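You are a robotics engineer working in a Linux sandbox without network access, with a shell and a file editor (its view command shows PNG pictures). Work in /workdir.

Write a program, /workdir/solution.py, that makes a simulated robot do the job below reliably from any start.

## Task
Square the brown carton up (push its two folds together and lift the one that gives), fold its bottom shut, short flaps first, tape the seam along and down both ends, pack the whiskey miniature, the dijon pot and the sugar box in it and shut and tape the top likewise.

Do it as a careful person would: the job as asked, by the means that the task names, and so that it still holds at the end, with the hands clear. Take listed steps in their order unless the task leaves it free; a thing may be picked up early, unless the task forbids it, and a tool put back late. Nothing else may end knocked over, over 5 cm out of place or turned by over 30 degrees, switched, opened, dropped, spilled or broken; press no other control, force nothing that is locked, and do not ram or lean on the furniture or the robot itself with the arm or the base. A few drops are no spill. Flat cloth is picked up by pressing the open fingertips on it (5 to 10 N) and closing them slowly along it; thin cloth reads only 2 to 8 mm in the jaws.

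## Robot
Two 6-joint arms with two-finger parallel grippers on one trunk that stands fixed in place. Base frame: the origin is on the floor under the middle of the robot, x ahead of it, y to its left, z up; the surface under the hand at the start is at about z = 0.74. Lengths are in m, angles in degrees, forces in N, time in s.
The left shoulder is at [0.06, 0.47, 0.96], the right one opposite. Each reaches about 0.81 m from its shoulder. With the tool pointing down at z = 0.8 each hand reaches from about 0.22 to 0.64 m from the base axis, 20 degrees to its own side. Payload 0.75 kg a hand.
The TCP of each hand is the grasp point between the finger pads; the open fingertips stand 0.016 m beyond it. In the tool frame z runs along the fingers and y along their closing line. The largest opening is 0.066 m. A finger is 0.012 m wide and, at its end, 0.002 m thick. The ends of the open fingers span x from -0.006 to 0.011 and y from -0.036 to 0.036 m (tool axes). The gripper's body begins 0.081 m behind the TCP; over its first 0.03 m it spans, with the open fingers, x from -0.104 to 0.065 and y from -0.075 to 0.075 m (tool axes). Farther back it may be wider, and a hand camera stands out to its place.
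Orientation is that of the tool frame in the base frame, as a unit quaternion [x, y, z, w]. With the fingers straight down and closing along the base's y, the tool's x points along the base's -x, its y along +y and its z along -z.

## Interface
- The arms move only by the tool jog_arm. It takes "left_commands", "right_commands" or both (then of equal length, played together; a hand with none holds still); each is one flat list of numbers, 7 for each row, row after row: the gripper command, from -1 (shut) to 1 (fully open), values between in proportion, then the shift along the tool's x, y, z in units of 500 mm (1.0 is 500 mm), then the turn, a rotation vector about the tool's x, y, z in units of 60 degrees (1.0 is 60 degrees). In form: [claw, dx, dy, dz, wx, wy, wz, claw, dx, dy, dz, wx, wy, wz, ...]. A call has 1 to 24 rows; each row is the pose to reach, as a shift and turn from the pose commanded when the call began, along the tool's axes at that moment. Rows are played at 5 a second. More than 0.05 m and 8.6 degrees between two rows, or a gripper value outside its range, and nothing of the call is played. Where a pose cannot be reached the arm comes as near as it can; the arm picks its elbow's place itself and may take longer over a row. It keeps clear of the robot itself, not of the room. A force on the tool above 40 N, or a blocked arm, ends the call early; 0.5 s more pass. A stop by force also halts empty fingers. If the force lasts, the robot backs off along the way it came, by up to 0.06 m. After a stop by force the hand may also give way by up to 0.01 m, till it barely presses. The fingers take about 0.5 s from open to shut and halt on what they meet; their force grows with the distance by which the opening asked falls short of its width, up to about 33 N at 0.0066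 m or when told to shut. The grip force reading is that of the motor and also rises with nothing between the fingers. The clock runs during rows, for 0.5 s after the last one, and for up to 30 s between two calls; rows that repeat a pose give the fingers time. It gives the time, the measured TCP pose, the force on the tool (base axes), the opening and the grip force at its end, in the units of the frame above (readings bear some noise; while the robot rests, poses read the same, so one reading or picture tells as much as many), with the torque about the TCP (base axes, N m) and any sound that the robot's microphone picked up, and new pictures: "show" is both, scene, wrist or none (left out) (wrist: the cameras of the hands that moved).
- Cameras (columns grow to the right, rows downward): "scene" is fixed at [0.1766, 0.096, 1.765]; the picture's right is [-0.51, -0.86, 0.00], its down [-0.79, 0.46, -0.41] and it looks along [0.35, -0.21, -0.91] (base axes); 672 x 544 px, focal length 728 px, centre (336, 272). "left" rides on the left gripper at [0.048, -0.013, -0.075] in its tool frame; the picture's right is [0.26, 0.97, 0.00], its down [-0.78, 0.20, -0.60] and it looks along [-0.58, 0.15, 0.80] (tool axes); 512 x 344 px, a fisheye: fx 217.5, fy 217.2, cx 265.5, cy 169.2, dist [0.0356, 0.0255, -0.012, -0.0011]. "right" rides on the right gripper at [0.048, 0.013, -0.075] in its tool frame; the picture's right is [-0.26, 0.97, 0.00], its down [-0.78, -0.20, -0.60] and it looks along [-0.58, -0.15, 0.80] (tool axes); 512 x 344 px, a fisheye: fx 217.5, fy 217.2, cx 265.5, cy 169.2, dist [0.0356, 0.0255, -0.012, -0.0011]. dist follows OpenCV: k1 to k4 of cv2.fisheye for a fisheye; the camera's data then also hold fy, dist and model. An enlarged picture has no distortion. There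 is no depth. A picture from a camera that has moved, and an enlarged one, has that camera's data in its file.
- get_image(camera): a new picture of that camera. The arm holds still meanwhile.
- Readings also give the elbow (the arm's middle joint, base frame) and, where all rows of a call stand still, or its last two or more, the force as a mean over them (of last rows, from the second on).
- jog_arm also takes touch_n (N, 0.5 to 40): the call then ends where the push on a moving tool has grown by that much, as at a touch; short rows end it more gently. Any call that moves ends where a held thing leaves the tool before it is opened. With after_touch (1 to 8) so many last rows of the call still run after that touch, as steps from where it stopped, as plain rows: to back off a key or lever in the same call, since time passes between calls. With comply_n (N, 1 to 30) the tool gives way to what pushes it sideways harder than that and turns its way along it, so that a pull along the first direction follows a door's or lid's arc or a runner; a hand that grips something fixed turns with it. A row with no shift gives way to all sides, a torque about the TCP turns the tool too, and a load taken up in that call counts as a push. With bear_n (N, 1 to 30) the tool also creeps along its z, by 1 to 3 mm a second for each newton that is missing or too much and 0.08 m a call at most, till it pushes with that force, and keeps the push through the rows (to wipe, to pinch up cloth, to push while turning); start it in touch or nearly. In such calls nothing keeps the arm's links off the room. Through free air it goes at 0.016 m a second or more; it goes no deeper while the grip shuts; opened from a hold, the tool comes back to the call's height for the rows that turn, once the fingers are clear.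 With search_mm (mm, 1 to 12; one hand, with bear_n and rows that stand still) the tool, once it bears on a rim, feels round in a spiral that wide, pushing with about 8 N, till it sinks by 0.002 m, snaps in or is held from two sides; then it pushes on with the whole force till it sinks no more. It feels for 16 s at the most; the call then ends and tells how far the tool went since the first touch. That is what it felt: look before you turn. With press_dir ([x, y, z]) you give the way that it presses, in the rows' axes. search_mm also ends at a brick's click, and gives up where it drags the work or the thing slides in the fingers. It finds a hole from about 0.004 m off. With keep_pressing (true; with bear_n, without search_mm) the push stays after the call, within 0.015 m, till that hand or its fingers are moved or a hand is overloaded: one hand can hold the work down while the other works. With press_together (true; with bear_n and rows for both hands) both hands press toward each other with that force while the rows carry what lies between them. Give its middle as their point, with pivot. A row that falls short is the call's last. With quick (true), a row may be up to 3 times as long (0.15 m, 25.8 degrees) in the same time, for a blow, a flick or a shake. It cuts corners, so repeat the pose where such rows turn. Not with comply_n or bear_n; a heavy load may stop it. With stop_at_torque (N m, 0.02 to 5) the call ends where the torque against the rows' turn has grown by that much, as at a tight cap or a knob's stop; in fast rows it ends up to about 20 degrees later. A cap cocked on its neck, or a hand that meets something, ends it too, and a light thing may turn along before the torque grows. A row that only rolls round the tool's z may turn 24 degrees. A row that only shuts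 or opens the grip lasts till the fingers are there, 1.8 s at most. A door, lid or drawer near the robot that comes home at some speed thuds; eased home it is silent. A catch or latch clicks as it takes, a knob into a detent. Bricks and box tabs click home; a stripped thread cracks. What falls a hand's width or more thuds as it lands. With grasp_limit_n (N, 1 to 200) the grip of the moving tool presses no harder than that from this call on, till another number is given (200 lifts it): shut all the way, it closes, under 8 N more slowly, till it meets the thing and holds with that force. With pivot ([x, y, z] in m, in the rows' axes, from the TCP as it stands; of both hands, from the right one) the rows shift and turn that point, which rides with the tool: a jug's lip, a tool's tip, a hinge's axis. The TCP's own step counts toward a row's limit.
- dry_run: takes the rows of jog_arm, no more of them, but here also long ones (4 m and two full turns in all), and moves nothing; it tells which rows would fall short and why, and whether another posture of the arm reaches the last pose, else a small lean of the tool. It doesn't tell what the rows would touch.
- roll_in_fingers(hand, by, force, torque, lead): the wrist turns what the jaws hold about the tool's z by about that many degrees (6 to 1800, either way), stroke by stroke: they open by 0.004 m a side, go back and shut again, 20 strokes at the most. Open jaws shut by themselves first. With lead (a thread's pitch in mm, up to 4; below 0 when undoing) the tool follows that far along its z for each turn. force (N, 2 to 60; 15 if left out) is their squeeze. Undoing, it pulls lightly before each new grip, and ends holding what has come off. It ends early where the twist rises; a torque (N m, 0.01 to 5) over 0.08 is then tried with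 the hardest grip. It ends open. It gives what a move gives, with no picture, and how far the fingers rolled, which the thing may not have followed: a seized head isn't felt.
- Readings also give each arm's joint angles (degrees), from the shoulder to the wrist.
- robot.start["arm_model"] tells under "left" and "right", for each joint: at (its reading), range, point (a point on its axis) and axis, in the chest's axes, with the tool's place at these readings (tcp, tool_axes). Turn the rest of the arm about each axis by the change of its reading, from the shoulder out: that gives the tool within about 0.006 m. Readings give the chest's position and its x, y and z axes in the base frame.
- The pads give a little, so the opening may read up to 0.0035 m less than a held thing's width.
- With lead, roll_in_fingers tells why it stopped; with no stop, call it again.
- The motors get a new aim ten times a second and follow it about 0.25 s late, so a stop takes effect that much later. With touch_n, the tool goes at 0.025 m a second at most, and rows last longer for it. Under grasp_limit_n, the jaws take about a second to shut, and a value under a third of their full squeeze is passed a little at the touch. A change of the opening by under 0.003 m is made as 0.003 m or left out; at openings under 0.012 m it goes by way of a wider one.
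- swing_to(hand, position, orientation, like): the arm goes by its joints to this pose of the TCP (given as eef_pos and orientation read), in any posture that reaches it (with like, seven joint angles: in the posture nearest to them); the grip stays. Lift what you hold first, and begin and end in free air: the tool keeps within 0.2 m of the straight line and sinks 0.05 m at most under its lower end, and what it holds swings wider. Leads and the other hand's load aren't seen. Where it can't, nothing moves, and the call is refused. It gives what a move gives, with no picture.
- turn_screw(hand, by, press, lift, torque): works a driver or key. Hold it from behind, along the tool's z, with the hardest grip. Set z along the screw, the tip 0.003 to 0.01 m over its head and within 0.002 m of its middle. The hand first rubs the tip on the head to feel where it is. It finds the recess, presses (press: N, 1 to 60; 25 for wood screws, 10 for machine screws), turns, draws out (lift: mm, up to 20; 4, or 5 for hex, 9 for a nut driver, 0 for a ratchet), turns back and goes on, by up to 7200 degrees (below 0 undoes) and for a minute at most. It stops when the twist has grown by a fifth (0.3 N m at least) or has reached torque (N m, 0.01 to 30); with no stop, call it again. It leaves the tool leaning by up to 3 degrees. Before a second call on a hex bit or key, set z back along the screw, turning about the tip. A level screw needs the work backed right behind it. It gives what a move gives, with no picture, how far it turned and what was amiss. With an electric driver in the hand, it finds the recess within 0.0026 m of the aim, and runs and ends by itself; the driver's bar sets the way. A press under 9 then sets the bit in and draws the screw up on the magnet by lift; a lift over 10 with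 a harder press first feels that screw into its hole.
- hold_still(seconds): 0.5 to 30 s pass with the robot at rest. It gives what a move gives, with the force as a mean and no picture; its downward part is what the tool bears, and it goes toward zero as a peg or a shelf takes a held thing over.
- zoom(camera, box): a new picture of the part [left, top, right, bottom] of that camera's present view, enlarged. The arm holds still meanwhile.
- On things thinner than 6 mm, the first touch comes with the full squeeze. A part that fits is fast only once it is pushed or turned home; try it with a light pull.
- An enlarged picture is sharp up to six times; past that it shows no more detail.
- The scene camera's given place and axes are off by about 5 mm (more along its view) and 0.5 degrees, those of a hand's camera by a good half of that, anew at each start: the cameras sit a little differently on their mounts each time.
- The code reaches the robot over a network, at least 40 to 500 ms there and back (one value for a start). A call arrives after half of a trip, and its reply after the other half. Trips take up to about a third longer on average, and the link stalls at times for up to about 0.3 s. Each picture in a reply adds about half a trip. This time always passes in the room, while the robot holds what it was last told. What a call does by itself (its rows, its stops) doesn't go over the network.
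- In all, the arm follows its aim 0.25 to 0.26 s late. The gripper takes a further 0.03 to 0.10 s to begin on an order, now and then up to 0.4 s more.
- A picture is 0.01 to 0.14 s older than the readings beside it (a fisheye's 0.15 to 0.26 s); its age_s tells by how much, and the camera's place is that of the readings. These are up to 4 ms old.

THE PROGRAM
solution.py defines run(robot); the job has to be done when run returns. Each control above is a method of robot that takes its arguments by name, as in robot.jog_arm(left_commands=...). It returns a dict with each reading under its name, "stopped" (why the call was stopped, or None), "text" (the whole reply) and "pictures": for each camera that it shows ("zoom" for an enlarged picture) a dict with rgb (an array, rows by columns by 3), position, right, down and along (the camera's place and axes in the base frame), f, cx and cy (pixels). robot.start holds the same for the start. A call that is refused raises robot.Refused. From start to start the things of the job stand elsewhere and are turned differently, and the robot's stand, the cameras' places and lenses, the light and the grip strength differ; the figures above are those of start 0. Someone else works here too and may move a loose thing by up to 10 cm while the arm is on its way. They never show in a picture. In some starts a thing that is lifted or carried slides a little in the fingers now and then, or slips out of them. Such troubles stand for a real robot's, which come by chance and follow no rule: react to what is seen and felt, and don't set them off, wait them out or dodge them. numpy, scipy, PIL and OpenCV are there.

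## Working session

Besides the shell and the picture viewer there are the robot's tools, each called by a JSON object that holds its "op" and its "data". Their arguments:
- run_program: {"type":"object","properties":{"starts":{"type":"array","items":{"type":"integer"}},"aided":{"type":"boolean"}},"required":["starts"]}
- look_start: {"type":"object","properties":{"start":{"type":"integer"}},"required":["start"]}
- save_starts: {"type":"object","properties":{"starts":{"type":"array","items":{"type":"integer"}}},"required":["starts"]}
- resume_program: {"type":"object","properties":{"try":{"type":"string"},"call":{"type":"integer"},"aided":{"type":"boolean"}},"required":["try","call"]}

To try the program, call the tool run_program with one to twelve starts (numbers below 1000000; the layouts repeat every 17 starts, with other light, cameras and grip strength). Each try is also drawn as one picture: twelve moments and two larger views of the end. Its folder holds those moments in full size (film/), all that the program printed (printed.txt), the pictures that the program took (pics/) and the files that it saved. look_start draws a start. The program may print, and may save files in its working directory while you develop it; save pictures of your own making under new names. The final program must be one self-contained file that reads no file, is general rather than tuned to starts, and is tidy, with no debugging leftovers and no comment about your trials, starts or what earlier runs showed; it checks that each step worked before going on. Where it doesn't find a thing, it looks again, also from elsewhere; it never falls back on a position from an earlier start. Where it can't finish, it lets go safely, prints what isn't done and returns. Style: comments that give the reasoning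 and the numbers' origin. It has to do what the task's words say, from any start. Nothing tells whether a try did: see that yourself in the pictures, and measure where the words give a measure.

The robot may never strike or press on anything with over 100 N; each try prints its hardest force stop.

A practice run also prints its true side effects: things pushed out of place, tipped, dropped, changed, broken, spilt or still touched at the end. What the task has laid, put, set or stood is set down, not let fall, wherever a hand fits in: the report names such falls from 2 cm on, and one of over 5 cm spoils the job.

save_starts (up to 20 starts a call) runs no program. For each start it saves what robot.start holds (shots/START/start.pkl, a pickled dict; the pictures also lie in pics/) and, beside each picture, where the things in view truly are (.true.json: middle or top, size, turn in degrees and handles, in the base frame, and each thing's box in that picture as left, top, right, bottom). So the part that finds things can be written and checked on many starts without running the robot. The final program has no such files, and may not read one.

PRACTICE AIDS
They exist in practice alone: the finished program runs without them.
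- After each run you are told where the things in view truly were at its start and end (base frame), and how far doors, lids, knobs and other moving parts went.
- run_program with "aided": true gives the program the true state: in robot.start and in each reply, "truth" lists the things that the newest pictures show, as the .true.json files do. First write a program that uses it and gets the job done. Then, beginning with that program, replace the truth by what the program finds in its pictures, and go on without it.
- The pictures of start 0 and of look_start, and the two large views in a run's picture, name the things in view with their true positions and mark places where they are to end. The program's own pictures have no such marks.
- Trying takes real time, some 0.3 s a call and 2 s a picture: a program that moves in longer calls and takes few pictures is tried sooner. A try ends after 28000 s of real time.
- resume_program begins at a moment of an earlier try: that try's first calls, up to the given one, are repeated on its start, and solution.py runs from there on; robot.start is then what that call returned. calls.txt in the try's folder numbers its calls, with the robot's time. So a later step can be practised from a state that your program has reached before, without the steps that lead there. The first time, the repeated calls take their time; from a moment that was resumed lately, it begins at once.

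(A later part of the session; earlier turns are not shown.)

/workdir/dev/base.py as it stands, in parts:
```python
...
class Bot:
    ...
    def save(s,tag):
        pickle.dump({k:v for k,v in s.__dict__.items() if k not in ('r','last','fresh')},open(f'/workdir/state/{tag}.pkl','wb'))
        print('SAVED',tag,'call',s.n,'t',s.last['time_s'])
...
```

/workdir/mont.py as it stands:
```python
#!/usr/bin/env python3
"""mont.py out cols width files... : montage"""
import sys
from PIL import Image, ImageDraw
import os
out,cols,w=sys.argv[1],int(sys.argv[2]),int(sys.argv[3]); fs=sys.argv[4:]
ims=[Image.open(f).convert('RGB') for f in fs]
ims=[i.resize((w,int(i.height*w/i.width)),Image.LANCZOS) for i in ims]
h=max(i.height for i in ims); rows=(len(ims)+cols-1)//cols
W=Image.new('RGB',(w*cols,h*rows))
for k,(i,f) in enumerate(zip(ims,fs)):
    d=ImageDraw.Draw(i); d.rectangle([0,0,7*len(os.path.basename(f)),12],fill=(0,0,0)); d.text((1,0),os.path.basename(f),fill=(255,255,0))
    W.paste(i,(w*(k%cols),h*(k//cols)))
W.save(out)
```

```bash
cd /workdir && cat src/c_fit.py src/d_things.py src/e_find.py src/z_job.py
```

```text
# ---------------------------------------------------------------------------
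# Fitting wire models to the edges in a picture
# ---------------------------------------------------------------------------

class Edges:
    """How far each pixel is from an edge, for each of twelve edge directions."""

    BINS = 12

    def __init__(self, pic, mask=None):
        rgb = pic['rgb'].astype(np.float32)
        # Logarithms make a step count the same in sun and shade.
        img = np.log(rgb + 20)
        self.rows, self.cols = rgb.shape[:2]
        near = True if mask is None else cv2.dilate(mask.astype(np.uint8), np.ones((7, 7), np.uint8)) > 0
        v, u = np.mgrid[-10:11, -10:11].astype(np.float32)
        strength = []
        for i in range(self.BINS):
            c, s = cos(180 * i / self.BINS), sin(180 * i / self.BINS)
            across, along = u * c + v * s, v * c - u * s
            # A long, narrow derivative: straight edges add up, grain and corrugation do not.
            kernel = across * np.exp(-across**2 / 2.4 - along**2 / 28)
            step = cv2.filter2D(img, -1, kernel / np.abs(kernel).sum() * 2)
            strength.append(np.sqrt((step**2).mean(2)))
        strongest = np.max(strength, 0)
        self.dist = np.empty((2, self.BINS, self.rows, self.cols), np.float32)
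        for i, g in enumerate(strength):
            c, s = cos(180 * i / self.BINS), sin(180 * i / self.BINS)
            ridge = near & (g > 0.8 * strongest)
            for sign in (1, -1):
                move = np.float32([[1, 0, sign * c], [0, 1, sign * s]])
                ridge &= g >= cv2.warpAffine(g, move, (self.cols, self.rows))
            for k, least in enumerate((0.05, 0.14)):  # faint and clear steps in brightness
                free = (~(ridge & (g > least))).astype(np.uint8)
                self.dist[k, i] = cv2.distanceTransform(free, cv2.DIST_L2, 3)

    def support(self, pixels, tangents, blur):
        """0 to 1 for each point: does an edge of its direction pass within about blur pixels?"""
        normal = np.degrees(np.arctan2(tangents[:, 0], -tangents[:, 1]))
        i = np.round(normal * self.BINS / 180).astype(int) % self.BINS
        u = np.clip(np.round(pixels[..., 0]), 0, self.cols - 1).astype(int)
        v = np.clip(np.round(pixels[..., 1]), 0, self.rows - 1).astype(int)
        d = np.minimum(self.dist[:, i, v, u], 200)
        return np.exp(-0.5 * (d / blur)**2).mean(0)


def wire(model, x):
    """Pixels and directions of the model points that can be seen, and which these are."""
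    pic, points, tangents, seen = model(x, True)
    pixels = project(pic, points)
    seen = seen & in_view(pic, pixels)
    return pixels[seen], (project(pic, points + 0.001 * tangents) - pixels)[seen], seen


def match(edges, model, x, blur=1.6):
    """The share of the model's outline that lies on edges."""
    pixels, tangents, _ = wire(model, x)
    return float(edges.support(pixels, tangents, blur).mean()) if len(pixels) >= 8 else 0.0


def slopes(model, x, spread, seen):
    """How the seen points' pixels move as each free number grows by its spread."""
    def pixels(y):
        pic, points, _, _ = model(y, False)
        return project(pic, points[seen])

    here = pixels(x)
    return np.array([(pixels(x + 0.05 * spread * (np.arange(len(x)) == j)) - here) / 0.05
                     for j in np.flatnonzero(spread)])


def doubt(edges, model, x, spread):
    """Covariance of a fit, from the points that lie on edges.

    Neighbours on an edge err together, so each counts as good to 2.5 pixels only.
    """
    pixels, tangents, seen = wire(model, x)
    across = tangents[:, ::-1] * [1, -1] / np.maximum(np.linalg.norm(tangents, axis=1), 1e-9)[:, None]
    J = (slopes(model, x, spread, seen) * across).sum(2) * edges.support(pixels, tangents, 1.6) / 2.5
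    free = np.flatnonzero(spread)
    cov = np.zeros((len(x), len(x)))
    cov[np.ix_(free, free)] = np.linalg.inv(J @ J.T + 0.04 * np.eye(len(J))) * np.outer(spread[free], spread[free])
    return cov


def fit(edges, model, start, spread, blur=10.0, tries=2):
    """The model's numbers that lay its outline best on the edges, and the match.

    model(x, hide) gives the camera, points on its edges, their directions and
    which are seen. The search draws many candidates about the estimate, keeps
    the best and narrows down, while the edges count from ever nearer.
    """
    start, spread = np.asarray(start, float), np.asarray(spread, float)
    free = np.flatnonzero(spread)
    random = np.random.default_rng(0)
    best = (-1.0, 0.0, start)
    for attempt in range(tries):
        mean, cov = np.zeros(len(free)), np.eye(len(free))
        x = start.copy()
        for step, width in enumerate(np.geomspace(blur / (1 + attempt), 1.2, 18)):
            pixels, tangents, seen = wire(model, x)
            if len(pixels) < 8:
                break
            draws = random.multivariate_normal(np.zeros(len(free)), cov, 1200 if step < 3 else 400)
            draws[0] = 0
            places = pixels + np.tensordot(draws, slopes(model, x, spread, seen), 1)
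            score = edges.support(places, tangents, width).mean(1) - 0.004 * ((mean + draws)**2).sum(1)
            elite = draws[np.argsort(-score)[:30]]
            mean = mean + elite.mean(0)
            cov = 0.6 * np.atleast_2d(np.cov(elite.T)) + 0.4 * cov
            x[free] = start[free] + mean * spread[free]
        quality = match(edges, model, x)
        best = max(best, (quality - 0.004 * mean @ mean, quality, x), key=lambda b: b[0])
    return best[2], best[1]


# ---------------------------------------------------------------------------
# The carton. Its frame lies in the middle of the four walls, x along the long
# walls, z toward the end that is being worked on.
# ---------------------------------------------------------------------------

CARD = 0.0035                 # thickness
LONG, SHORT = 0.1018, 0.0718  # from the middle to the middle of the end and side walls
HINGE_LONG, HINGE_SHORT = 0.0505, 0.0465  # from the middle to the flaps' creases
FLAP = 0.071
FOLD = 0.17                   # from the middle of the flat carton to either fold
SIDE_OF = {'far': X, 'near': -X, 'left': Y, 'right': -Y}


def panels(skew, upper, lower):
    """Walls and flaps as (middle, hinge direction, direction away from it, half sizes, skipped edges).

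    upper and lower hold the flaps' angles in the order of SIDE_OF: 0 is in line
    with the wall, 90 is shut.
    """
    across = np.array([sin(skew), cos(skew), 0])
    out = []
    for i, side in enumerate(SIDE_OF.values()):
        if i < 2:
            middle, u, half, hinge = side * LONG, across, 0.07, HINGE_SHORT
        else:
            middle, u, half, hinge = side[1] * SHORT * across, X, 0.1, HINGE_LONG
        normal = np.cross(u, Z)
        normal *= np.sign(normal @ side)
        # A crease shows as an edge only once it is well bent.
        out.append((middle, u, Z, half, hinge, (abs(lower[i]) < 25, abs(upper[i]) < 25)))
        for end, angle in ((Z, upper[i]), (-Z, lower[i])):
            v = cos(angle) * end - sin(angle) * normal
            out.append((middle + hinge * end + v * FLAP / 2, u, v, half - 0.003, FLAP / 2, (True, False)))
    return out


def flat_panels():
    """The same for the flat carton: x along its creases, y toward the left fold, z up from the board."""
    out = []
    for y, z, half, hinge in ((0.10, 0.008, 0.07, HINGE_SHORT), (-0.07, 0.011, 0.1, HINGE_LONG),
                              (0.07, 0.002, 0.1, HINGE_LONG), (-0.10, 0.004, 0.07, HINGE_SHORT)):
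        # The short walls slope from the lower layer to the upper one.
        middle, u = np.array([0, y, z]), rot(X, -2 * (half < 0.1)) @ Y
        out.append((middle, u, X, half, hinge, (True, True)))
        out += [(middle + end * (hinge + FLAP / 2), u, end, half - 0.003, FLAP / 2, (True, False)) for end in (X, -X)]
    return out


def _panel_samples():
    """Points on the rim of a unit panel: (u, v, face), the edge's direction and its outward normal."""
    rows = []
    for face in (-1, 1):
        for s in (-1, 1):
            rows += [(t, s, face, 1, 0, 0, s) for t in np.linspace(-0.92, 0.92, 14)]
            rows += [(s, t, face, 0, 1, s, 0) for t in np.linspace(-0.85, 0.85, 7)]
    return np.array(rows, float)


RIM = _panel_samples()


def carton_wire(T, plates, eye=None):
    """Points on the carton's edges, their directions and, given an eye, which it can see."""
    middle, u, v, hu, hv, skip = (np.array(column) for column in zip(*plates))
    n = np.cross(u, v)
    axes = np.stack([u, v, n], 1)
    size = np.stack([hu, hv, np.full(len(hu), CARD / 2)], 1)
    points = middle[:, None] + (RIM[None, :, :3] * size[:, None]) @ axes
    tangents = RIM[:, 3:5] @ axes[:, :2]
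    seen = None
    if eye is not None:
        eye = put(inv(T), eye)
        sight = eye - points
        face = (sight * n[:, None]).sum(2) * RIM[:, 2] > 0
        rim = (sight * (RIM[:, 5:7] @ axes[:, :2])).sum(2) > 0
        seen = (face | rim) & ~(skip[:, :1] & (RIM[:, 6] < 0)) & ~(skip[:, 1:] & (RIM[:, 6] > 0))
        for k in range(len(plates)):
            p, e = (points - middle[k]) @ axes[k].T, axes[k] @ (eye - middle[k])
            t = p[..., 2] / np.where(np.abs(p[..., 2] - e[2]) < 1e-9, 1e-9, p[..., 2] - e[2])
            hit = p + t[..., None] * (e - p)
            hidden = (t > 0) & (t < 1) & (np.abs(hit[..., 0]) < hu[k] + 0.002) & (np.abs(hit[..., 1]) < hv[k] + 0.002)
            hidden[k] = False
            seen &= ~hidden
        seen = seen.ravel()
    return put(T, points.reshape(-1, 3)), tangents.reshape(-1, 3) @ T[:3, :3].T, seen


# ---------------------------------------------------------------------------
# The other things, as upright cylinders (middle, radius, half height) and
# blocks (middle, half sizes), with sizes taken from their pictures
# ---------------------------------------------------------------------------

TABLE, BOARD = 0.74, 0.752  # heights of their tops
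BOARD_HALF = (0.185, 0.42)

# mark and grip: how far over its middle the coloured part is, and where the fingers take it
Good = namedtuple('Good', 'colour mark grip size parts')
GOODS = {
    'whiskey miniature': Good('amber', 0.005, 0.005, (0.04, 0.04, 0.08),
                              [((0, 0, -0.013), 0.0195, 0.026), ((0, 0, 0.034), 0.0095, 0.006)]),
    'dijon pot': Good('green', 0.028, 0.018, (0.052, 0.052, 0.066),
                      [((0, 0, -0.006), 0.025, 0.026), ((0, 0, 0.027), 0.0258, 0.006)]),
    'sugar box': Good('red', 0.0, 0.02, (0.056, 0.04, 0.078), [((0, 0, 0), (0.028, 0.02, 0.039))]),
}

# The tape gun as it lies: origin in the roller's middle, x from the handle toward it, z up.
HUB = np.array([-0.1045, 0.06, 0.0])
HANDLE = np.array([-0.23, 0.033, 0.0])
GUN = [(HUB, 0.054, 0.024), (HUB, 0.0375, 0.025), ((0, 0, 0), 0.011, 0.026), (HANDLE, (0.061, 0.0105, 0.015))]
GUN_HALF_WIDTH = 0.029


def solid_wire(T, parts, eye, hide):
    """Like carton_wire, for a thing made of cylinders and blocks."""
    eye = put(inv(T), eye)
    points, tangents = [], []
    for middle, *size in parts:
        if len(size) == 2:
            radius, half = size
            a = np.arange(0, 360, 360 / int(12 + 900 * radius))
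            ring = np.column_stack([cos(a), sin(a), 0 * a])
            for end in (-half, half):
                points.append(middle + radius * ring + end * Z)
                tangents.append(np.cross(Z, ring))
            # Its flanks are outlined where the line of sight grazes them.
            toward = (eye - middle) * [1, 1, 0]
            if norm(toward) > 0:
                graze = np.degrees(np.arccos(min(1.0, radius / norm(toward))))
                heights = np.outer(np.linspace(-0.9, 0.9, int(2 + 300 * half)) * half, Z)
                for turn in (graze, -graze):
                    points.append(middle + rot(Z, turn) @ unit(toward) * radius + heights)
                    tangents.append(np.tile(Z, (len(heights), 1)))
        else:
            half = np.array(size[0])
            for k in range(3):
                run = np.outer(np.linspace(-0.9, 0.9, int(2 + 300 * half[k])), np.eye(3)[k])
                for corner in ((0, 1, 1), (0, 1, -1), (0, -1, 1), (0, -1, -1)):
                    points.append(middle + (run + np.roll(corner, k)) * half)
                    tangents.append(np.tile(np.eye(3)[k], (len(run), 1)))
    points, tangents, seen = np.vstack(points), np.vstack(tangents), None
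    if hide:
        sight = (eye - points) / np.linalg.norm(eye - points, axis=1)[:, None]
        probes = points + np.geomspace(0.002, 0.09, 12)[:, None, None] * sight
        # Edges that point at the eye are too short in the picture to count.
        seen = np.abs((sight * tangents).sum(1)) < 0.93
        for middle, *size in parts:
            d = np.abs(probes - middle) + 0.0003
            if len(size) == 2:
                seen &= ~((np.hypot(d[..., 0], d[..., 1]) < size[0]) & (d[..., 2] < size[1])).any(0)
            else:
                seen &= ~(d < size[0]).all(2).any(0)
    return put(T, points), tangents @ T[:3, :3].T, seen


# ---------------------------------------------------------------------------
# Finding things in a picture
# ---------------------------------------------------------------------------

def colours(pic):
    """Masks by colour. The measures are log(red/green) and log(green/blue), which shade leaves alone."""
    log = np.log(cv2.blur(pic['rgb'], (3, 3)).astype(np.float32) + 8)
    u, v, bright = log[..., 0] - log[..., 1], log[..., 1] - log[..., 2], log[..., 1]
    grey = (np.abs(u) < 0.22) & (np.abs(v) < 0.22) & (bright > 4.3)
    # Each camera has its own cast; what is nearly grey shows it.
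    if grey.mean() > 0.02:
        u, v = u - np.median(u[grey]), v - np.median(v[grey])
    lit = log.max(2) > 3.7
    return {'grey': (np.abs(u) < 0.09) & (np.abs(v) < 0.12) & (bright > 4.3),
            'brown': (u > 0.03) & (u < 0.6) & (v > 0.12) & lit,  # card, tape and, alas, wood
            'red': (u > 0.5) & (u - v > 0.25) & lit,
            'green': (u < -0.04) & (v > 0.17) & lit,
            'amber': (v > 0.85) & (u > 0.25) & lit}


def find_rectangle(pic, height, half, inside, outside, turns):
    """The level rectangle whose rim best parts two colours, and the share of the rim that does."""
    cell, band = 0.005, 0.025
    x, y = np.mgrid[0:1:cell, -1:0.8:cell]
    pixels = project(pic, np.dstack([x, y, np.full_like(x, height)])).astype(np.float32)
    masks = colours(pic)
    top_view = cv2.remap(masks[inside].astype(np.float32) - masks[outside], pixels, None, cv2.INTER_LINEAR)
    n = int((np.hypot(*half) + band) / cell) + 1
    dx, dy = np.mgrid[-n:n + 1, -n:n + 1] * cell
    best = (-1.0, None)
    for turn in turns:
        beyond = np.maximum(np.abs(dx * cos(turn) + dy * sin(turn)) - half[0],
                            np.abs(dy * cos(turn) - dx * sin(turn)) - half[1])
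        rim = (-np.sign(beyond) * (np.abs(beyond) < band)).astype(np.float32)
        score = cv2.filter2D(top_view, -1, rim / np.abs(rim).sum(), borderType=cv2.BORDER_CONSTANT)
        k = score.argmax()
        best = max(best, (score.flat[k], pose([x.flat[k], y.flat[k], height], rot(Z, turn))), key=lambda b: b[0])
    return best[1], best[0]


def blobs(pic, colour, height, least):
    """Patches of a colour, largest first, as (pixel, area in m2 if it lay at that height)."""
    mask = cv2.morphologyEx(colours(pic)[colour].astype(np.uint8), cv2.MORPH_CLOSE, np.ones((5, 5), np.uint8))
    _, _, stats, middles = cv2.connectedComponentsWithStats(mask)
    found = []
    for pixel, count in zip(middles[1:], stats[1:, cv2.CC_STAT_AREA]):
        area = count * (norm(on_plane(pic, pixel, height) - pic['position']) / pic['f'])**2
        if count > 12 and area > least:
            found.append((pixel, area))
    return sorted(found, key=lambda f: -f[1])


def fit_solid(pic, edges, parts, T, spread, tries=1):
    """Refine a thing's pose; spread is for shifts along and turns about the base's axes."""
    def placed(x):
        return twist(x, T[:3, 3]) @ T

    def model(x, hide):
        return (pic, *solid_wire(placed(x), parts, pic['position'], hide))

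    blur = max(3.0, 0.7 * spread[0] * pic['f'] / norm(T[:3, 3] - pic['position']))
    x, quality = fit(edges, model, np.zeros(6), spread, blur, tries)
    return placed(x), quality


def past_rim(board, p):
    """How far a place lies outside the board; below zero on it."""
    return (np.abs(put(inv(board), p))[:2] - BOARD_HALF).max()


def fit_good(pic, edges, good, pixel, board):
    """The pose, standing or lying, that best explains a patch of a good's colour, and how well."""
    sizes = np.array(good.size)
    square = sizes[0] != sizes[1]
    rests = [rot(Z, a) for a in (range(0, 180, 30) if square else [0])]
    rests += [rot(Z, a) @ rot(X, 90) for a in range(0, 180 if square else 360, 30)]
    rests += [rot(Z, a) @ rot(Y, 90) for a in (range(0, 180, 30) if square else [])]
    mask = colours(pic)[good.colour]
    best = (-1.0, None, 0.0)
    for R in rests:
        standing, half = R[2, 2] > 0.9, np.abs(R[2]) @ sizes / 2
        mark = good.mark * R[:, 2] + (0.6 * half * Z if square else 0)
        past = past_rim(board, on_plane(pic, pixel, BOARD + half + mark[2]) - mark)
        floor = np.interp(past, [-0.008, 0.012], [BOARD, TABLE])
        start = pose(on_plane(pic, pixel, floor + half + mark[2]) - mark, R)
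        lean = 8 if -0.005 < past < 0.035 else 0.5  # it may lean on the board's rim
        T, quality = fit_solid(pic, edges, good.parts, start,
                               [0.009, 0.009, 0.003, lean, lean, 0 if standing and not square else 15])
        # The outline has to enclose the colour; and things mostly stand.
        outline = project(pic, solid_wire(T, good.parts, pic['position'], False)[0])
        inner = cv2.fillConvexPoly(np.zeros(mask.shape, np.uint8), cv2.convexHull(outline.astype(np.int32)), 1)
        around = cv2.dilate(inner, np.ones((21, 21), np.uint8))
        quality *= (mask & (inner > 0)).sum() / max(1, (mask & (around > 0)).sum())
        best = max(best, (quality + 0.05 * standing, T, quality), key=lambda b: b[0])
    return best[1], best[2]


def find_gun(pic):
    """The lying tape gun by its red hub and red handle: its pose and the match, or None."""
    height = BOARD + GUN_HALF_WIDTH
    reds = blobs(pic, 'red', height + 0.02, 0.0008)[:4]
    edges, best = Edges(pic), None
    for hub, area in reds:
        for handle, _ in reds:
            a, b = on_plane(pic, hub, height + 0.025), on_plane(pic, handle, height + 0.008)
            if 0.003 < area < 0.007 and 0.08 < norm(a - b) < 0.16:
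                R = rot(Z, heading(a - b) - heading(HUB - HANDLE))
                start = pose([*(a - R @ HUB)[:2], height], R)
                found = fit_solid(pic, edges, GUN, start, [0.007, 0.007, 0.002, 0.5, 0.5, 4], tries=2)
                best = found if best is None or found[1] > best[1] else best
    return best


class Job:
    def __init__(self, robot):
        self.bench = Bench(robot)
        self.goods = Goods(self.bench)
        self.gun = Gun(self.bench)

    def steps(self):
        bench = self.bench
        return [('finding the carton', bench.calibrate),
                ('setting the goods aside', self.goods.set_aside),
                ('squaring the carton up', lambda: square_up(bench)),
                ('standing it bottom up', lambda: stand_on_flaps(bench)),
                ("folding the bottom's short flaps", lambda: fold_bottom_ends(bench)),
                ('turning it lengthwise', lambda: turn_lengthwise(bench)),
                ("folding the bottom's long flaps", lambda: fold_sides(bench)),
                ('taping the bottom', lambda: tape_seam(bench, self.gun)),
                ('turning the carton over', lambda: turn_over(bench)),
                ('opening its top', lambda: open_top(bench)),
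                ('packing the goods', self.goods.pack),
                ('shutting the top', lambda: fold_top(bench)),
                ('taping the top', lambda: tape_seam(bench, self.gun)),
                ('leaving the tape gun in its place', self.gun.leave),
                ('taking the hands clear', bench.rest)]

    def attempt(self, name, step):
        """Do a step; after trouble, let go, look at the carton afresh and take the step up again."""
        for again in range(3):
            try:
                if again:
                    self.bench.look_again()
                step()
                return True
            except (Trouble, self.bench.rig.robot.Refused) as why:
                print(f'Trouble with {name}: {why}.')
                dbg('TROUBLE', why, traceback.format_exc()[-500:])
                self.let_go()
        return False

    def let_go(self):
        """Set down what the hands hold and take them clear, as far as that can be done."""
        bench, rig = self.bench, self.bench.rig

        def set_down():
            for arm in bench.arms:
                if arm.holding:
                    arm.holding = None
                    rig.feel(arm, shift(arm.goal, (TABLE + 0.02 - arm.goal[2, 3]) * Z), 5, 0.0)

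        def back_off():
            rig.grip({arm: min(OPEN, arm.opening + 0.012) for arm in bench.arms})
            rig.by({arm: -0.06 * arm.goal[:3, 2] for arm in bench.arms}, step=0.01)

        for tidy in [self.gun.put_back] * self.gun.is_raised() + [set_down, back_off, bench.rest]:
            try:
                tidy()
            except (Trouble, rig.robot.Refused) as why:
                print(f'While letting go: {why}')


def run(robot):
    job = Job(robot)
    steps = job.steps()
    for i, (name, step) in enumerate(steps):
        if not job.attempt(name, step):
            print('Not done: ' + '; '.join(name for name, _ in steps[i:]) + '.')
            return
    print('The carton is packed and taped at both ends.')
```

```bash
cd /workdir
sed -n 780,862p runs/141_start211/calls.txt | tr '\n' ';' | cut -c1-3000; echo; python3 mont.py v/a.png 3 500 runs/141_start211/pics/{849_left,878_scene,883_right,887_right,891_right,896_right}.png; cat dev/shim.py; cat build.sh
```

```text
780 1277.6 s jog_arm;781 1278.4 s jog_arm;782 1279.1 s jog_arm;783 1279.9 s jog_arm;784 1280.7 s jog_arm;785 1286.2 s jog_arm;786 1286.9 s jog_arm;787 1287.7 s jog_arm;788 1288.5 s jog_arm;789 1289.4 s jog_arm;790 1292.5 s jog_arm;791 1292.6 s get_image;792 1295.4 s jog_arm;793 1296.2 s jog_arm;794 1297.0 s jog_arm;795 1299.2 s jog_arm;796 1303.6 s jog_arm;797 1306.2 s jog_arm;798 1307.0 s jog_arm;799 1307.0 s get_image;800 1309.7 s jog_arm;801 1313.8 s jog_arm;802 1315.6 s jog_arm;803 1319.0 s jog_arm;804 1322.2 s jog_arm;805 1324.4 s jog_arm;806 1328.8 s jog_arm;807 1332.9 s jog_arm;808 1337.3 s jog_arm;809 1338.1 s jog_arm;810 1340.1 s jog_arm;811 1341.8 s jog_arm;812 1347.0 s jog_arm;813 1351.8 s jog_arm;814 1354.8 s jog_arm;815 1357.2 s jog_arm;816 1358.3 s jog_arm;817 1361.3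 s jog_arm;818 1363.4 s jog_arm;819 1365.2 s jog_arm;820 1366.2 s jog_arm;821 1367.1 s jog_arm;822 1371.9 s jog_arm;823 1372.7 s jog_arm;824 1373.5 s jog_arm;825 1374.3 s jog_arm;826 1375.0 s jog_arm;827 1375.1 s get_image;828 1376.5 s jog_arm;829 1378.5 s jog_arm;830 1379.3 s jog_arm;831 1380.1 s jog_arm;832 1380.1 s get_image;833 1381.3 s jog_arm;834 1382.1 s jog_arm;835 1382.8 s jog_arm;836 1382.9 s get_image;837 1384.1 s jog_arm;838 1385.7 s jog_arm;839 1386.4 s jog_arm;840 1386.5 s get_image;841 1387.7 s jog_arm;842 1390.5 s jog_arm;843 1391.2 s jog_arm;844 1392.0 s jog_arm;845 1392.1 s get_image;846 1393.3 s jog_arm;847 1394.8 s jog_arm;848 1395.6 s jog_arm;849 1396.4 s jog_arm;850 1397.2 s jog_arm;851 1397.9 s jog_arm;852 1398.0 s get_image;853 1400.0 s jog_arm;854 1401.5 s jog_arm;855 1402.3 s jog_arm;856 1403.1 s jog_arm;857 1403.2 s get_image;858 1404.3 s jog_arm;859 1407.3 s jog_arm;860 1408.1 s jog_arm;861 1408.8 s jog_arm;862 1409.6 s jog_arm;



# ===================== development shim (not part of the final file) =====================
import pickle, os, sys, time, traceback
from collections import Counter
np.set_printoptions(precision=3, suppress=True, linewidth=170)
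class Spy:
    def __init__(s, robot):
        s.r = robot; s.start = robot.start; s.Refused = robot.Refused; s.truth = {}; s.fresh = {}; s.n = 0; s.note(robot.start)
    def note(s, r):
        if 'time_s' in r: s.time = r['time_s']
        if r.get('truth'):
            s.fresh = {t['name'].replace('brown carton ', ''): t for t in r['truth']}; s.truth.update(s.fresh)
        s.last = r
    def __getattr__(s, name):
        f = getattr(s.r, name)
        def g(**kw):
            r = f(**kw); s.n += 1; s.note(r)
            if r.get('stopped') and 'as was asked' not in r['stopped'] and not ('left the tool' in r['stopped'] and not JOB.bench.left.holding and not JOB.bench.right.holding): print('[stop]', s.n, end=' '); log('  [stop]', s.n, r['stopped'][:120])
            for h in re.findall(r'heard: (.*)',r.get('text','')):
                if HEAR: log('  heard',s.n,h[:60])
            return r
        return g
    def angles(s):
        return ' '.join(sorted(k.replace(' flap', '').replace(' bottom', 'B').replace(' top', 'T').replace(' wall', 'W') + f'={t["now"]:.0f}' for k, t in s.fresh.items() if 'now' in t))

def box_true(T):
    g=lambda k:np.array(T[k]['centre'])
    walls={'left':'left wall','right':'right wall','back':'back wall','front':'brown carton'}
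    have={k:g(v) for k,v in walls.items() if v in T}
    if 'left' in have and 'right' in have: return (have['left']+have['right'])/2, unit(have['left']-have['right'])
    if 'back' in have and 'front' in have and 'back wall' in T:
        ez=-np.array(T['back wall']['axis']); return (have['back']+have['front'])/2, np.cross(unit(have['back']-have['front']),ez)
    return None,None
SPY=None; QUIET=False; HEAR=True
LOGF=None
def log(*a,end='\n'):
    global LOGF
    LOGF=LOGF or open('log.txt','w',buffering=1)
    print(*a,file=LOGF,end=end)
KEPT={}
def dbg(*a,**k):
    KEPT.update(k)
    if a: log(' ',*a,'#',SPY.n)
def note(tag=''):
    if not SPY.fresh: return log(' ',tag,'#',SPY.n)
    c,ex=box_true(SPY.fresh); B=JOB.bench.sight.carton
    e='' if c is None else f"true {c.round(3)} yaw {wrap(heading(ex),180):.1f} err {((B[:3,3]-c)*1e3).round(0)} {wrap(heading(B[:3,0])-heading(ex),180):.1f}"
    log(' ',tag,'#',SPY.n,e,SPY.angles())
def peek(tag='',cam='scene'):
    SPY.get_image(camera=cam); note(tag)
def hand(arm,tag=''):
    log(' ',tag,arm.name[0],'p',arm.pose[:3,3].round(3),'lag',((arm.pose-arm.goal)[:3,3]*1e3).round(0),'F',arm.force.round(0),'o',arm.opening)
_learn=Sight.learn
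def learn(self,pic,*a,**k):
    r=_learn(self,pic,*a,**k); QS.append(f"{pic['camera'][0]}{KEPT['quality']:.2f}{'' if r else '!'}"); return r
Sight.learn=learn; QS=[]
_inspect=Bench.inspect
def inspect_(self,*a,**k):
    QS.clear()
    try: return _inspect(self,*a,**k)
    finally: QUIET or note(f"inspect {' '.join(QS)} skew {self.skew:.0f} {[int(v) for v in self.upper.values()]}")
Bench.inspect=inspect_
class Pick(pickle.Pickler):
    def persistent_id(s,o):
        if isinstance(o,Spy): return ('spy','')
        if isinstance(o,type) and globals().get(o.__name__) is o and o.__module__ not in ('builtins','numpy'): return ('cls',o.__name__)
class Unpick(pickle.Unpickler):
    def persistent_load(s,p): return SPY if p[0]=='spy' else globals()[p[1]]
def drive(robot,until=99):
    global SPY,JOB
    SPY=Spy(robot); first=0; key=lambda r:f"/workdir/state/job/{r['time_s']:.1f}_{r['left_eef_pos'][0]:.4f}_{r['right_eef_pos'][1]:.4f}.pkl"
    os.makedirs('/workdir/state/job',exist_ok=True)
    if robot.start['time_s']>0:
        nums=lambda f:np.array([float(v) for v in os.path.basename(f)[:-4].split('_')])
        f=min(os.listdir('/workdir/state/job'),key=lambda f:(np.abs(nums(f)-nums(key(robot.start)))*[1,300,300]).sum())
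        JOB,first,SPY.n=Unpick(open('/workdir/state/job/'+f,'rb')).load()
        if not hasattr(JOB,'gun'): JOB.gun=Gun(JOB.bench)
        if not hasattr(JOB.bench,'turning'): JOB.bench.turning=None; JOB.goods.aside={k:tuple(T[:2,3]) for k,T in JOB.goods.at.items()}
    else: JOB=Job(SPY)
    for i,(name,step) in list(enumerate(JOB.steps()))[first:until]:
        t0=time.time()
        if not JOB.attempt(name,step): peek(); return False
        r=JOB.bench.rig.call('hold_still',seconds=0.5); Pick(open(key(r),'wb')).dump((JOB,i+1,SPY.n))
        print(f"D{i}#{SPY.n}",end=' '); log(f"D{i}#{SPY.n} t={r['time_s']:.0f}")
    return True
def gun_true():
    t=SPY.fresh.get('red tape gun')
    if t is None: return None
    c=np.array(t['centre']); d=c-np.array(t['handles'][0]); y=JOB.bench.right.pose[:3,1]
    if np.cross(d,y)@JOB.bench.right.pose[:3,2]>0: y=-y
    n=unit(np.cross(d,y)); ex=rot(n,-np.degrees(np.arctan2(0.017,0.094)))@unit(d); R=np.column_stack([ex,np.cross(n,ex),n])
    return pose(c+R@[0.1425,-0.0515,0],R)
def spy_gun(top,tag=''):
    SPY.get_image(camera='right'); G=gun_true(); a=JOB.bench.right
    if G is None: return print(tag)
    tag=re.sub(r'np.\w+64|[()]','',str(tag))
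    if isinstance(tag,str): tag=re.sub(r'(\.\d{3})\d+',r'\1',tag)
    c,_=box_true(SPY.fresh); g=inv(top)@G; r=inv(top)@a.pose@inv(JOB.gun.hand); psi=lambda g:round(np.degrees(np.arctan2(g[0,0],-g[2,0])))
    log('  ',tag,'true',(g[:3,3]*1e3).round().astype(int),psi(g),'read',(r[:3,3]*1e3).round().astype(int),psi(r),'F',a.force.round().astype(int),'' if c is None else ((c-top[:3,3]+0.052*Z)*1e3).round().astype(int))

def st(tag,F):
    b=JOB.bench; SPY.get_image(camera='left'); T=dict(SPY.fresh); SPY.get_image(camera='right'); T.update(SPY.fresh)
    tp=lambda a:(put(inv(F)@a.pose,FINGERTIP*Z)*1e3).round().astype(int); w=lambda k:(put(inv(F),T[k]['centre'])*1e3).round().astype(int) if k in T else None
    print(' ',str(tag).replace('np.float64',''),'F',round(b.left.force[1]),round(b.right.force[1]),[T[k]['now'] for k in ('left wall',) if k in T],end=';')
def keep_gun(g,pic):
    SPY.get_image(camera='scene'); G=gun_true()
    if G is None: SPY.get_image(camera='right'); G=gun_true()
    os.makedirs('/workdir/state/gun',exist_ok=True); pickle.dump((pic,g.arm.pose,g.hand,G),open(f'/workdir/state/gun/{SPY.time:.1f}.pkl','wb')); return ''
def gun_err(tag):
    SPY.get_image(camera='scene'); G=gun_true(); a=JOB.bench.right
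    if G is None: SPY.get_image(camera='right'); G=gun_true()
    if G is None: return log(' ',tag,'no gun')
    f=lambda H:f"{((H[:3,3]-Gun.GRIP[:3,3])*1e3).round().astype(int)} {rotvec(H[:3,:3]@Gun.GRIP[:3,:3].T).round().astype(int)}"
    log(' ',tag,'#',SPY.n,'true',f(inv(G)@a.pose),'est',f(JOB.gun.hand),'roller err',(((a.pose@inv(JOB.gun.hand))[:3,3]-G[:3,3])*1e3).round().astype(int),'o',a.opening)
def after(cls,name,fn):
    old=getattr(cls,name)
    def new(s,*a,**k):
        r=old(s,*a,**k); fn(name+(f' {r:.3f}' if isinstance(r,(float,np.integer)) else '')); return r
    setattr(cls,name,new)
for n_ in ('settle',): after(Gun,n_,gun_err)
def load_state(robot,t):
    global SPY,JOB
    SPY=Spy(robot); f=min(os.listdir('/workdir/state/job'),key=lambda f:abs(float(f.split('_')[0])-t)); log(f)
    JOB,first,SPY.n=Unpick(open('/workdir/state/job/'+f,'rb')).load()
    for a in JOB.bench.arms: a.read(robot.start); a.jaws=SHUT if a.opening<0.03 else a.opening; a.sync()
    return JOB.bench
#!/bin/bash
# build.sh [exp]  : solution.py = parts (+ shim + experiment)
cd /workdir
if [ -z "$1" ]; then cat src/*.py | grep -v '^ *dbg(' > solution.py; else cat src/*.py dev/shim.py dev/$1.py > solution.py; fi
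python3 -m py_compile solution.py && wc -l solution.py
```

View /workdir/v/a.png

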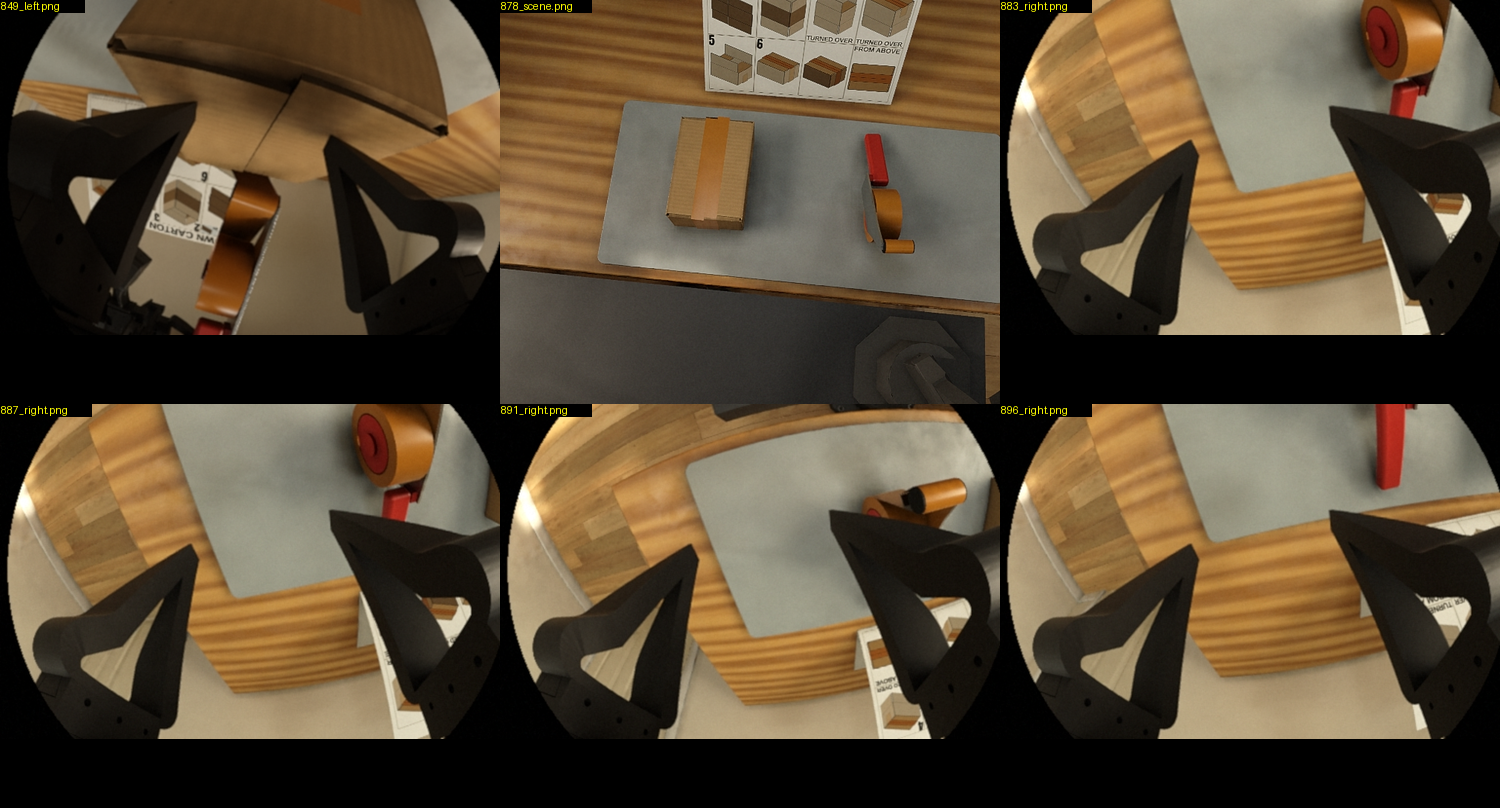

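```bash
cd /workdir && sed -i 's/>0.995\]/>0.97]/' dev/ends.py && python3 dev/ends.py v/b.png 140_start202 140_start204 140_start205 141_start208 141_start209 141_start210 && python3 dev/ends.py v/c.png 141_start212 141_start213 141_start214 141_start215 141_start216; ls v | head -50
```

```text
140_start202 [(485, 0.99), (893, 0.92)]
140_start204 [(518, 0.99), (934, 0.92)]
140_start205 [(632, 0.99), (1043, 0.92)]
141_start208 [(484, 1.0), (875, 0.93)]
141_start209 [(486, 0.99), (869, 0.92)]
141_start210 [(644, 0.97), (1030, 0.9)]
141_start212 [(477, 0.99), (905, 0.92)]
141_start213 [(492, 1.0), (869, 0.93)]
141_start214 [(455, 1.0), (828, 0.93)]
141_start215 [(472, 1.0), (857, 0.93)]
141_start216 [(481, 1.0), (875, 0.93)]
a.png
b.png
c.png
c10.png
c3.png
c30.png
c40.png
m0.png
m12.png
m6.png
o0.png
o1.png
o2.png
o3.png
o4.png
o5.png
o6.png
o7.png
o8.png
```

View /workdir/v/b.png

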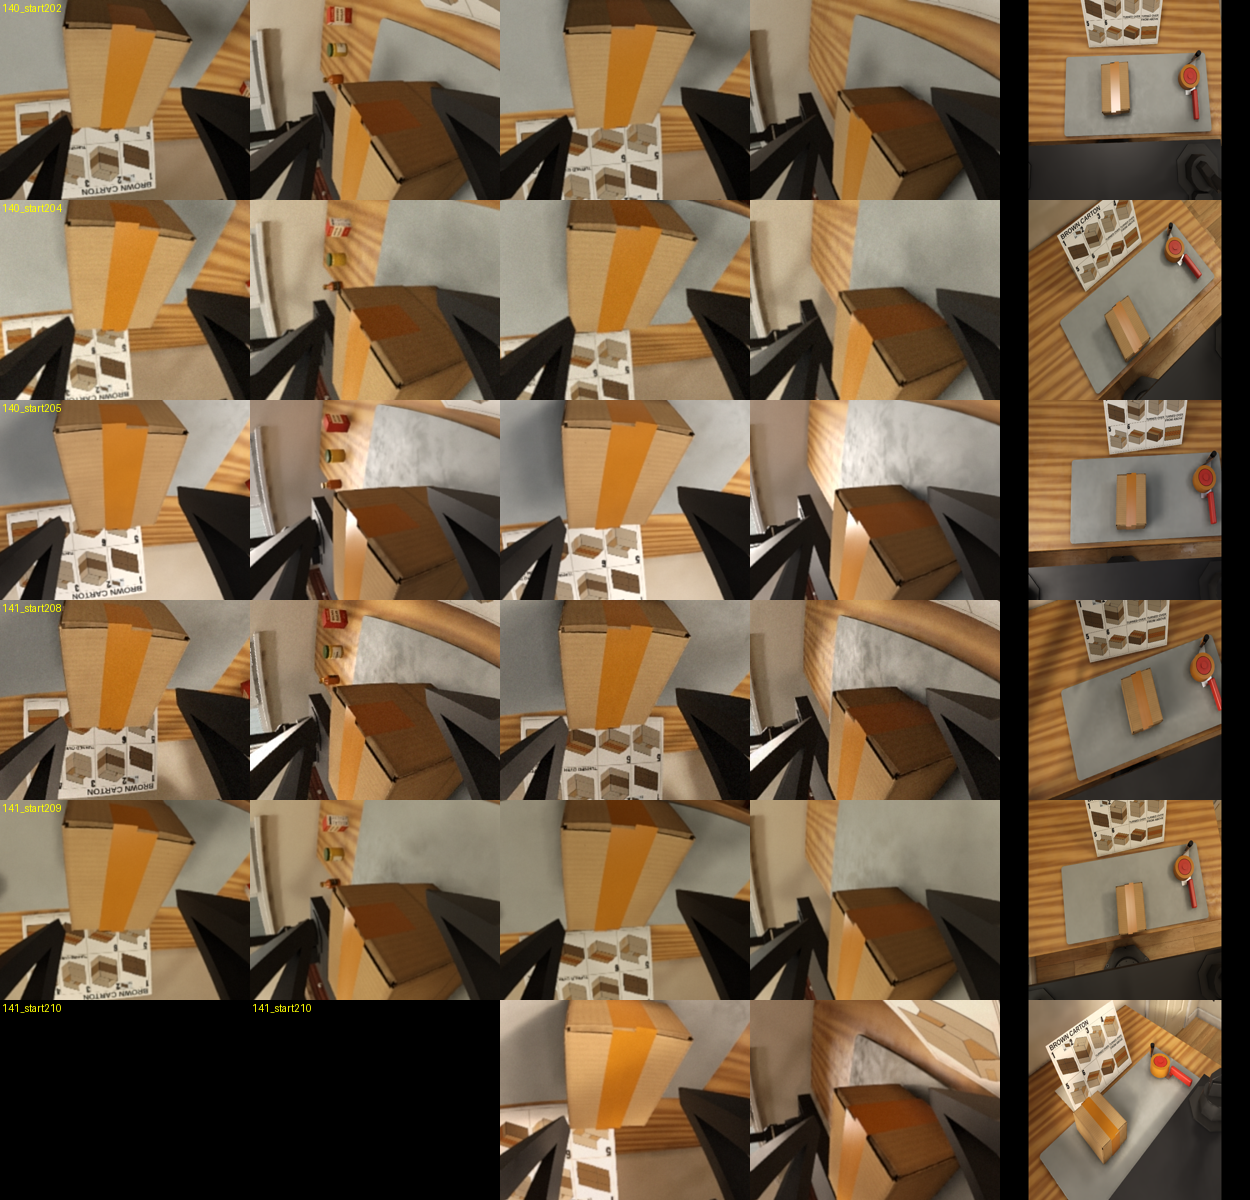

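View /workdir/v/c.png

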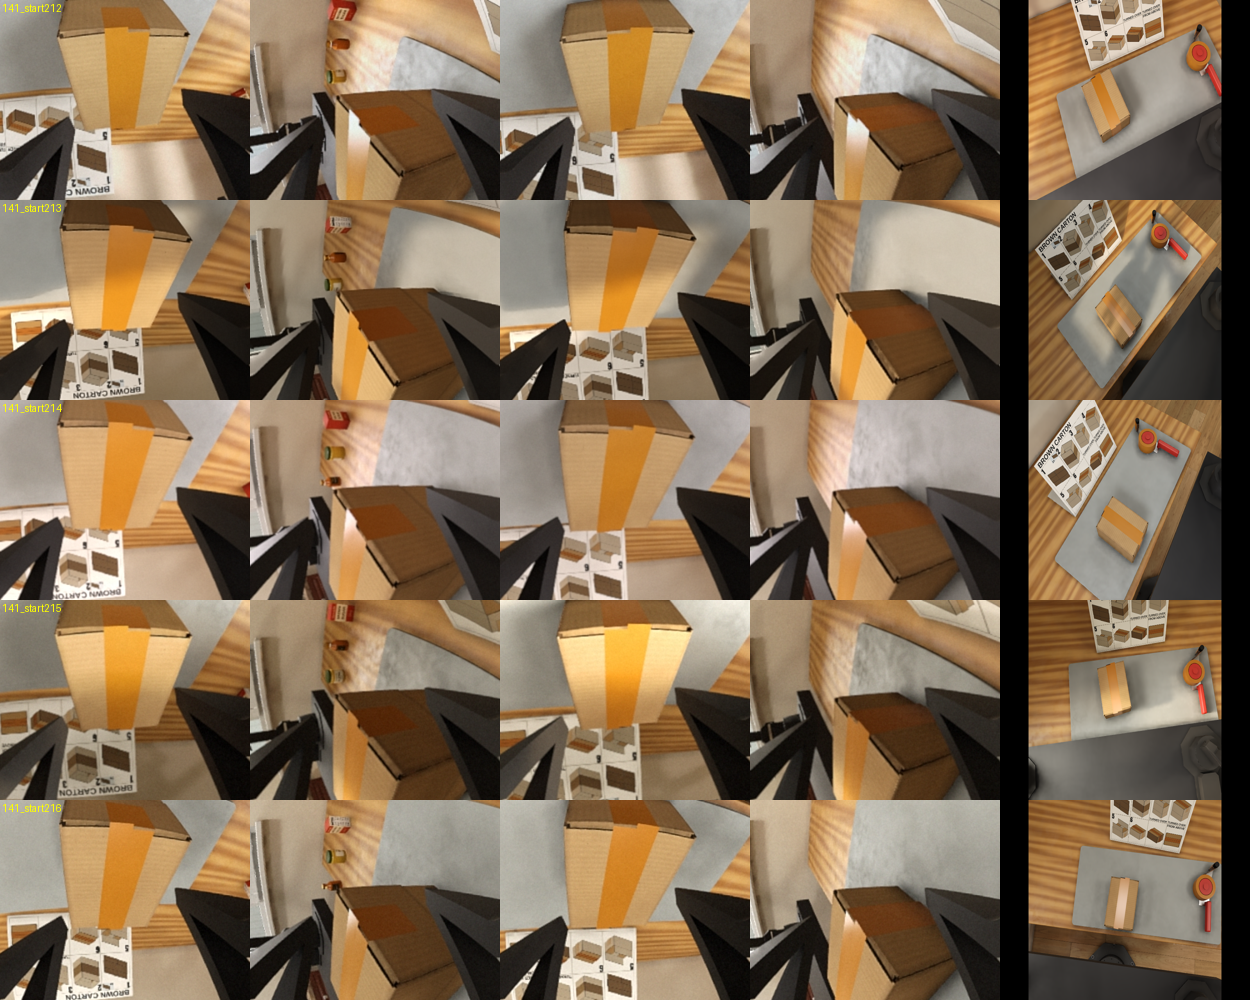

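```bash
cd /workdir && python3 - <<'E'
from PIL import Image
import glob
a=Image.open('runs/141_start214/film/11_1414s.png') if glob.glob('runs/141_start214/film/11_1414s.png') else Image.open(sorted(glob.glob('runs/141_start214/film/*.png'))[-1])
print(a.size)
fs=sorted(glob.glob('runs/141_start213/pics/*_scene.png'),key=lambda f:int(f.split('/')[-1].split('_')[0]))
b=Image.open(fs[-1]); print(b.size,fs[-1])
b.crop((0,0,400,320)).resize((1200,960),Image.LANCZOS).save('v/a.png')
E
ls runs/141_start210/pics | grep -E '^64[0-9]'
```

```text
(640, 400)
(672, 544) runs/141_start213/pics/870_scene.png
644_right.json
644_right.png
```

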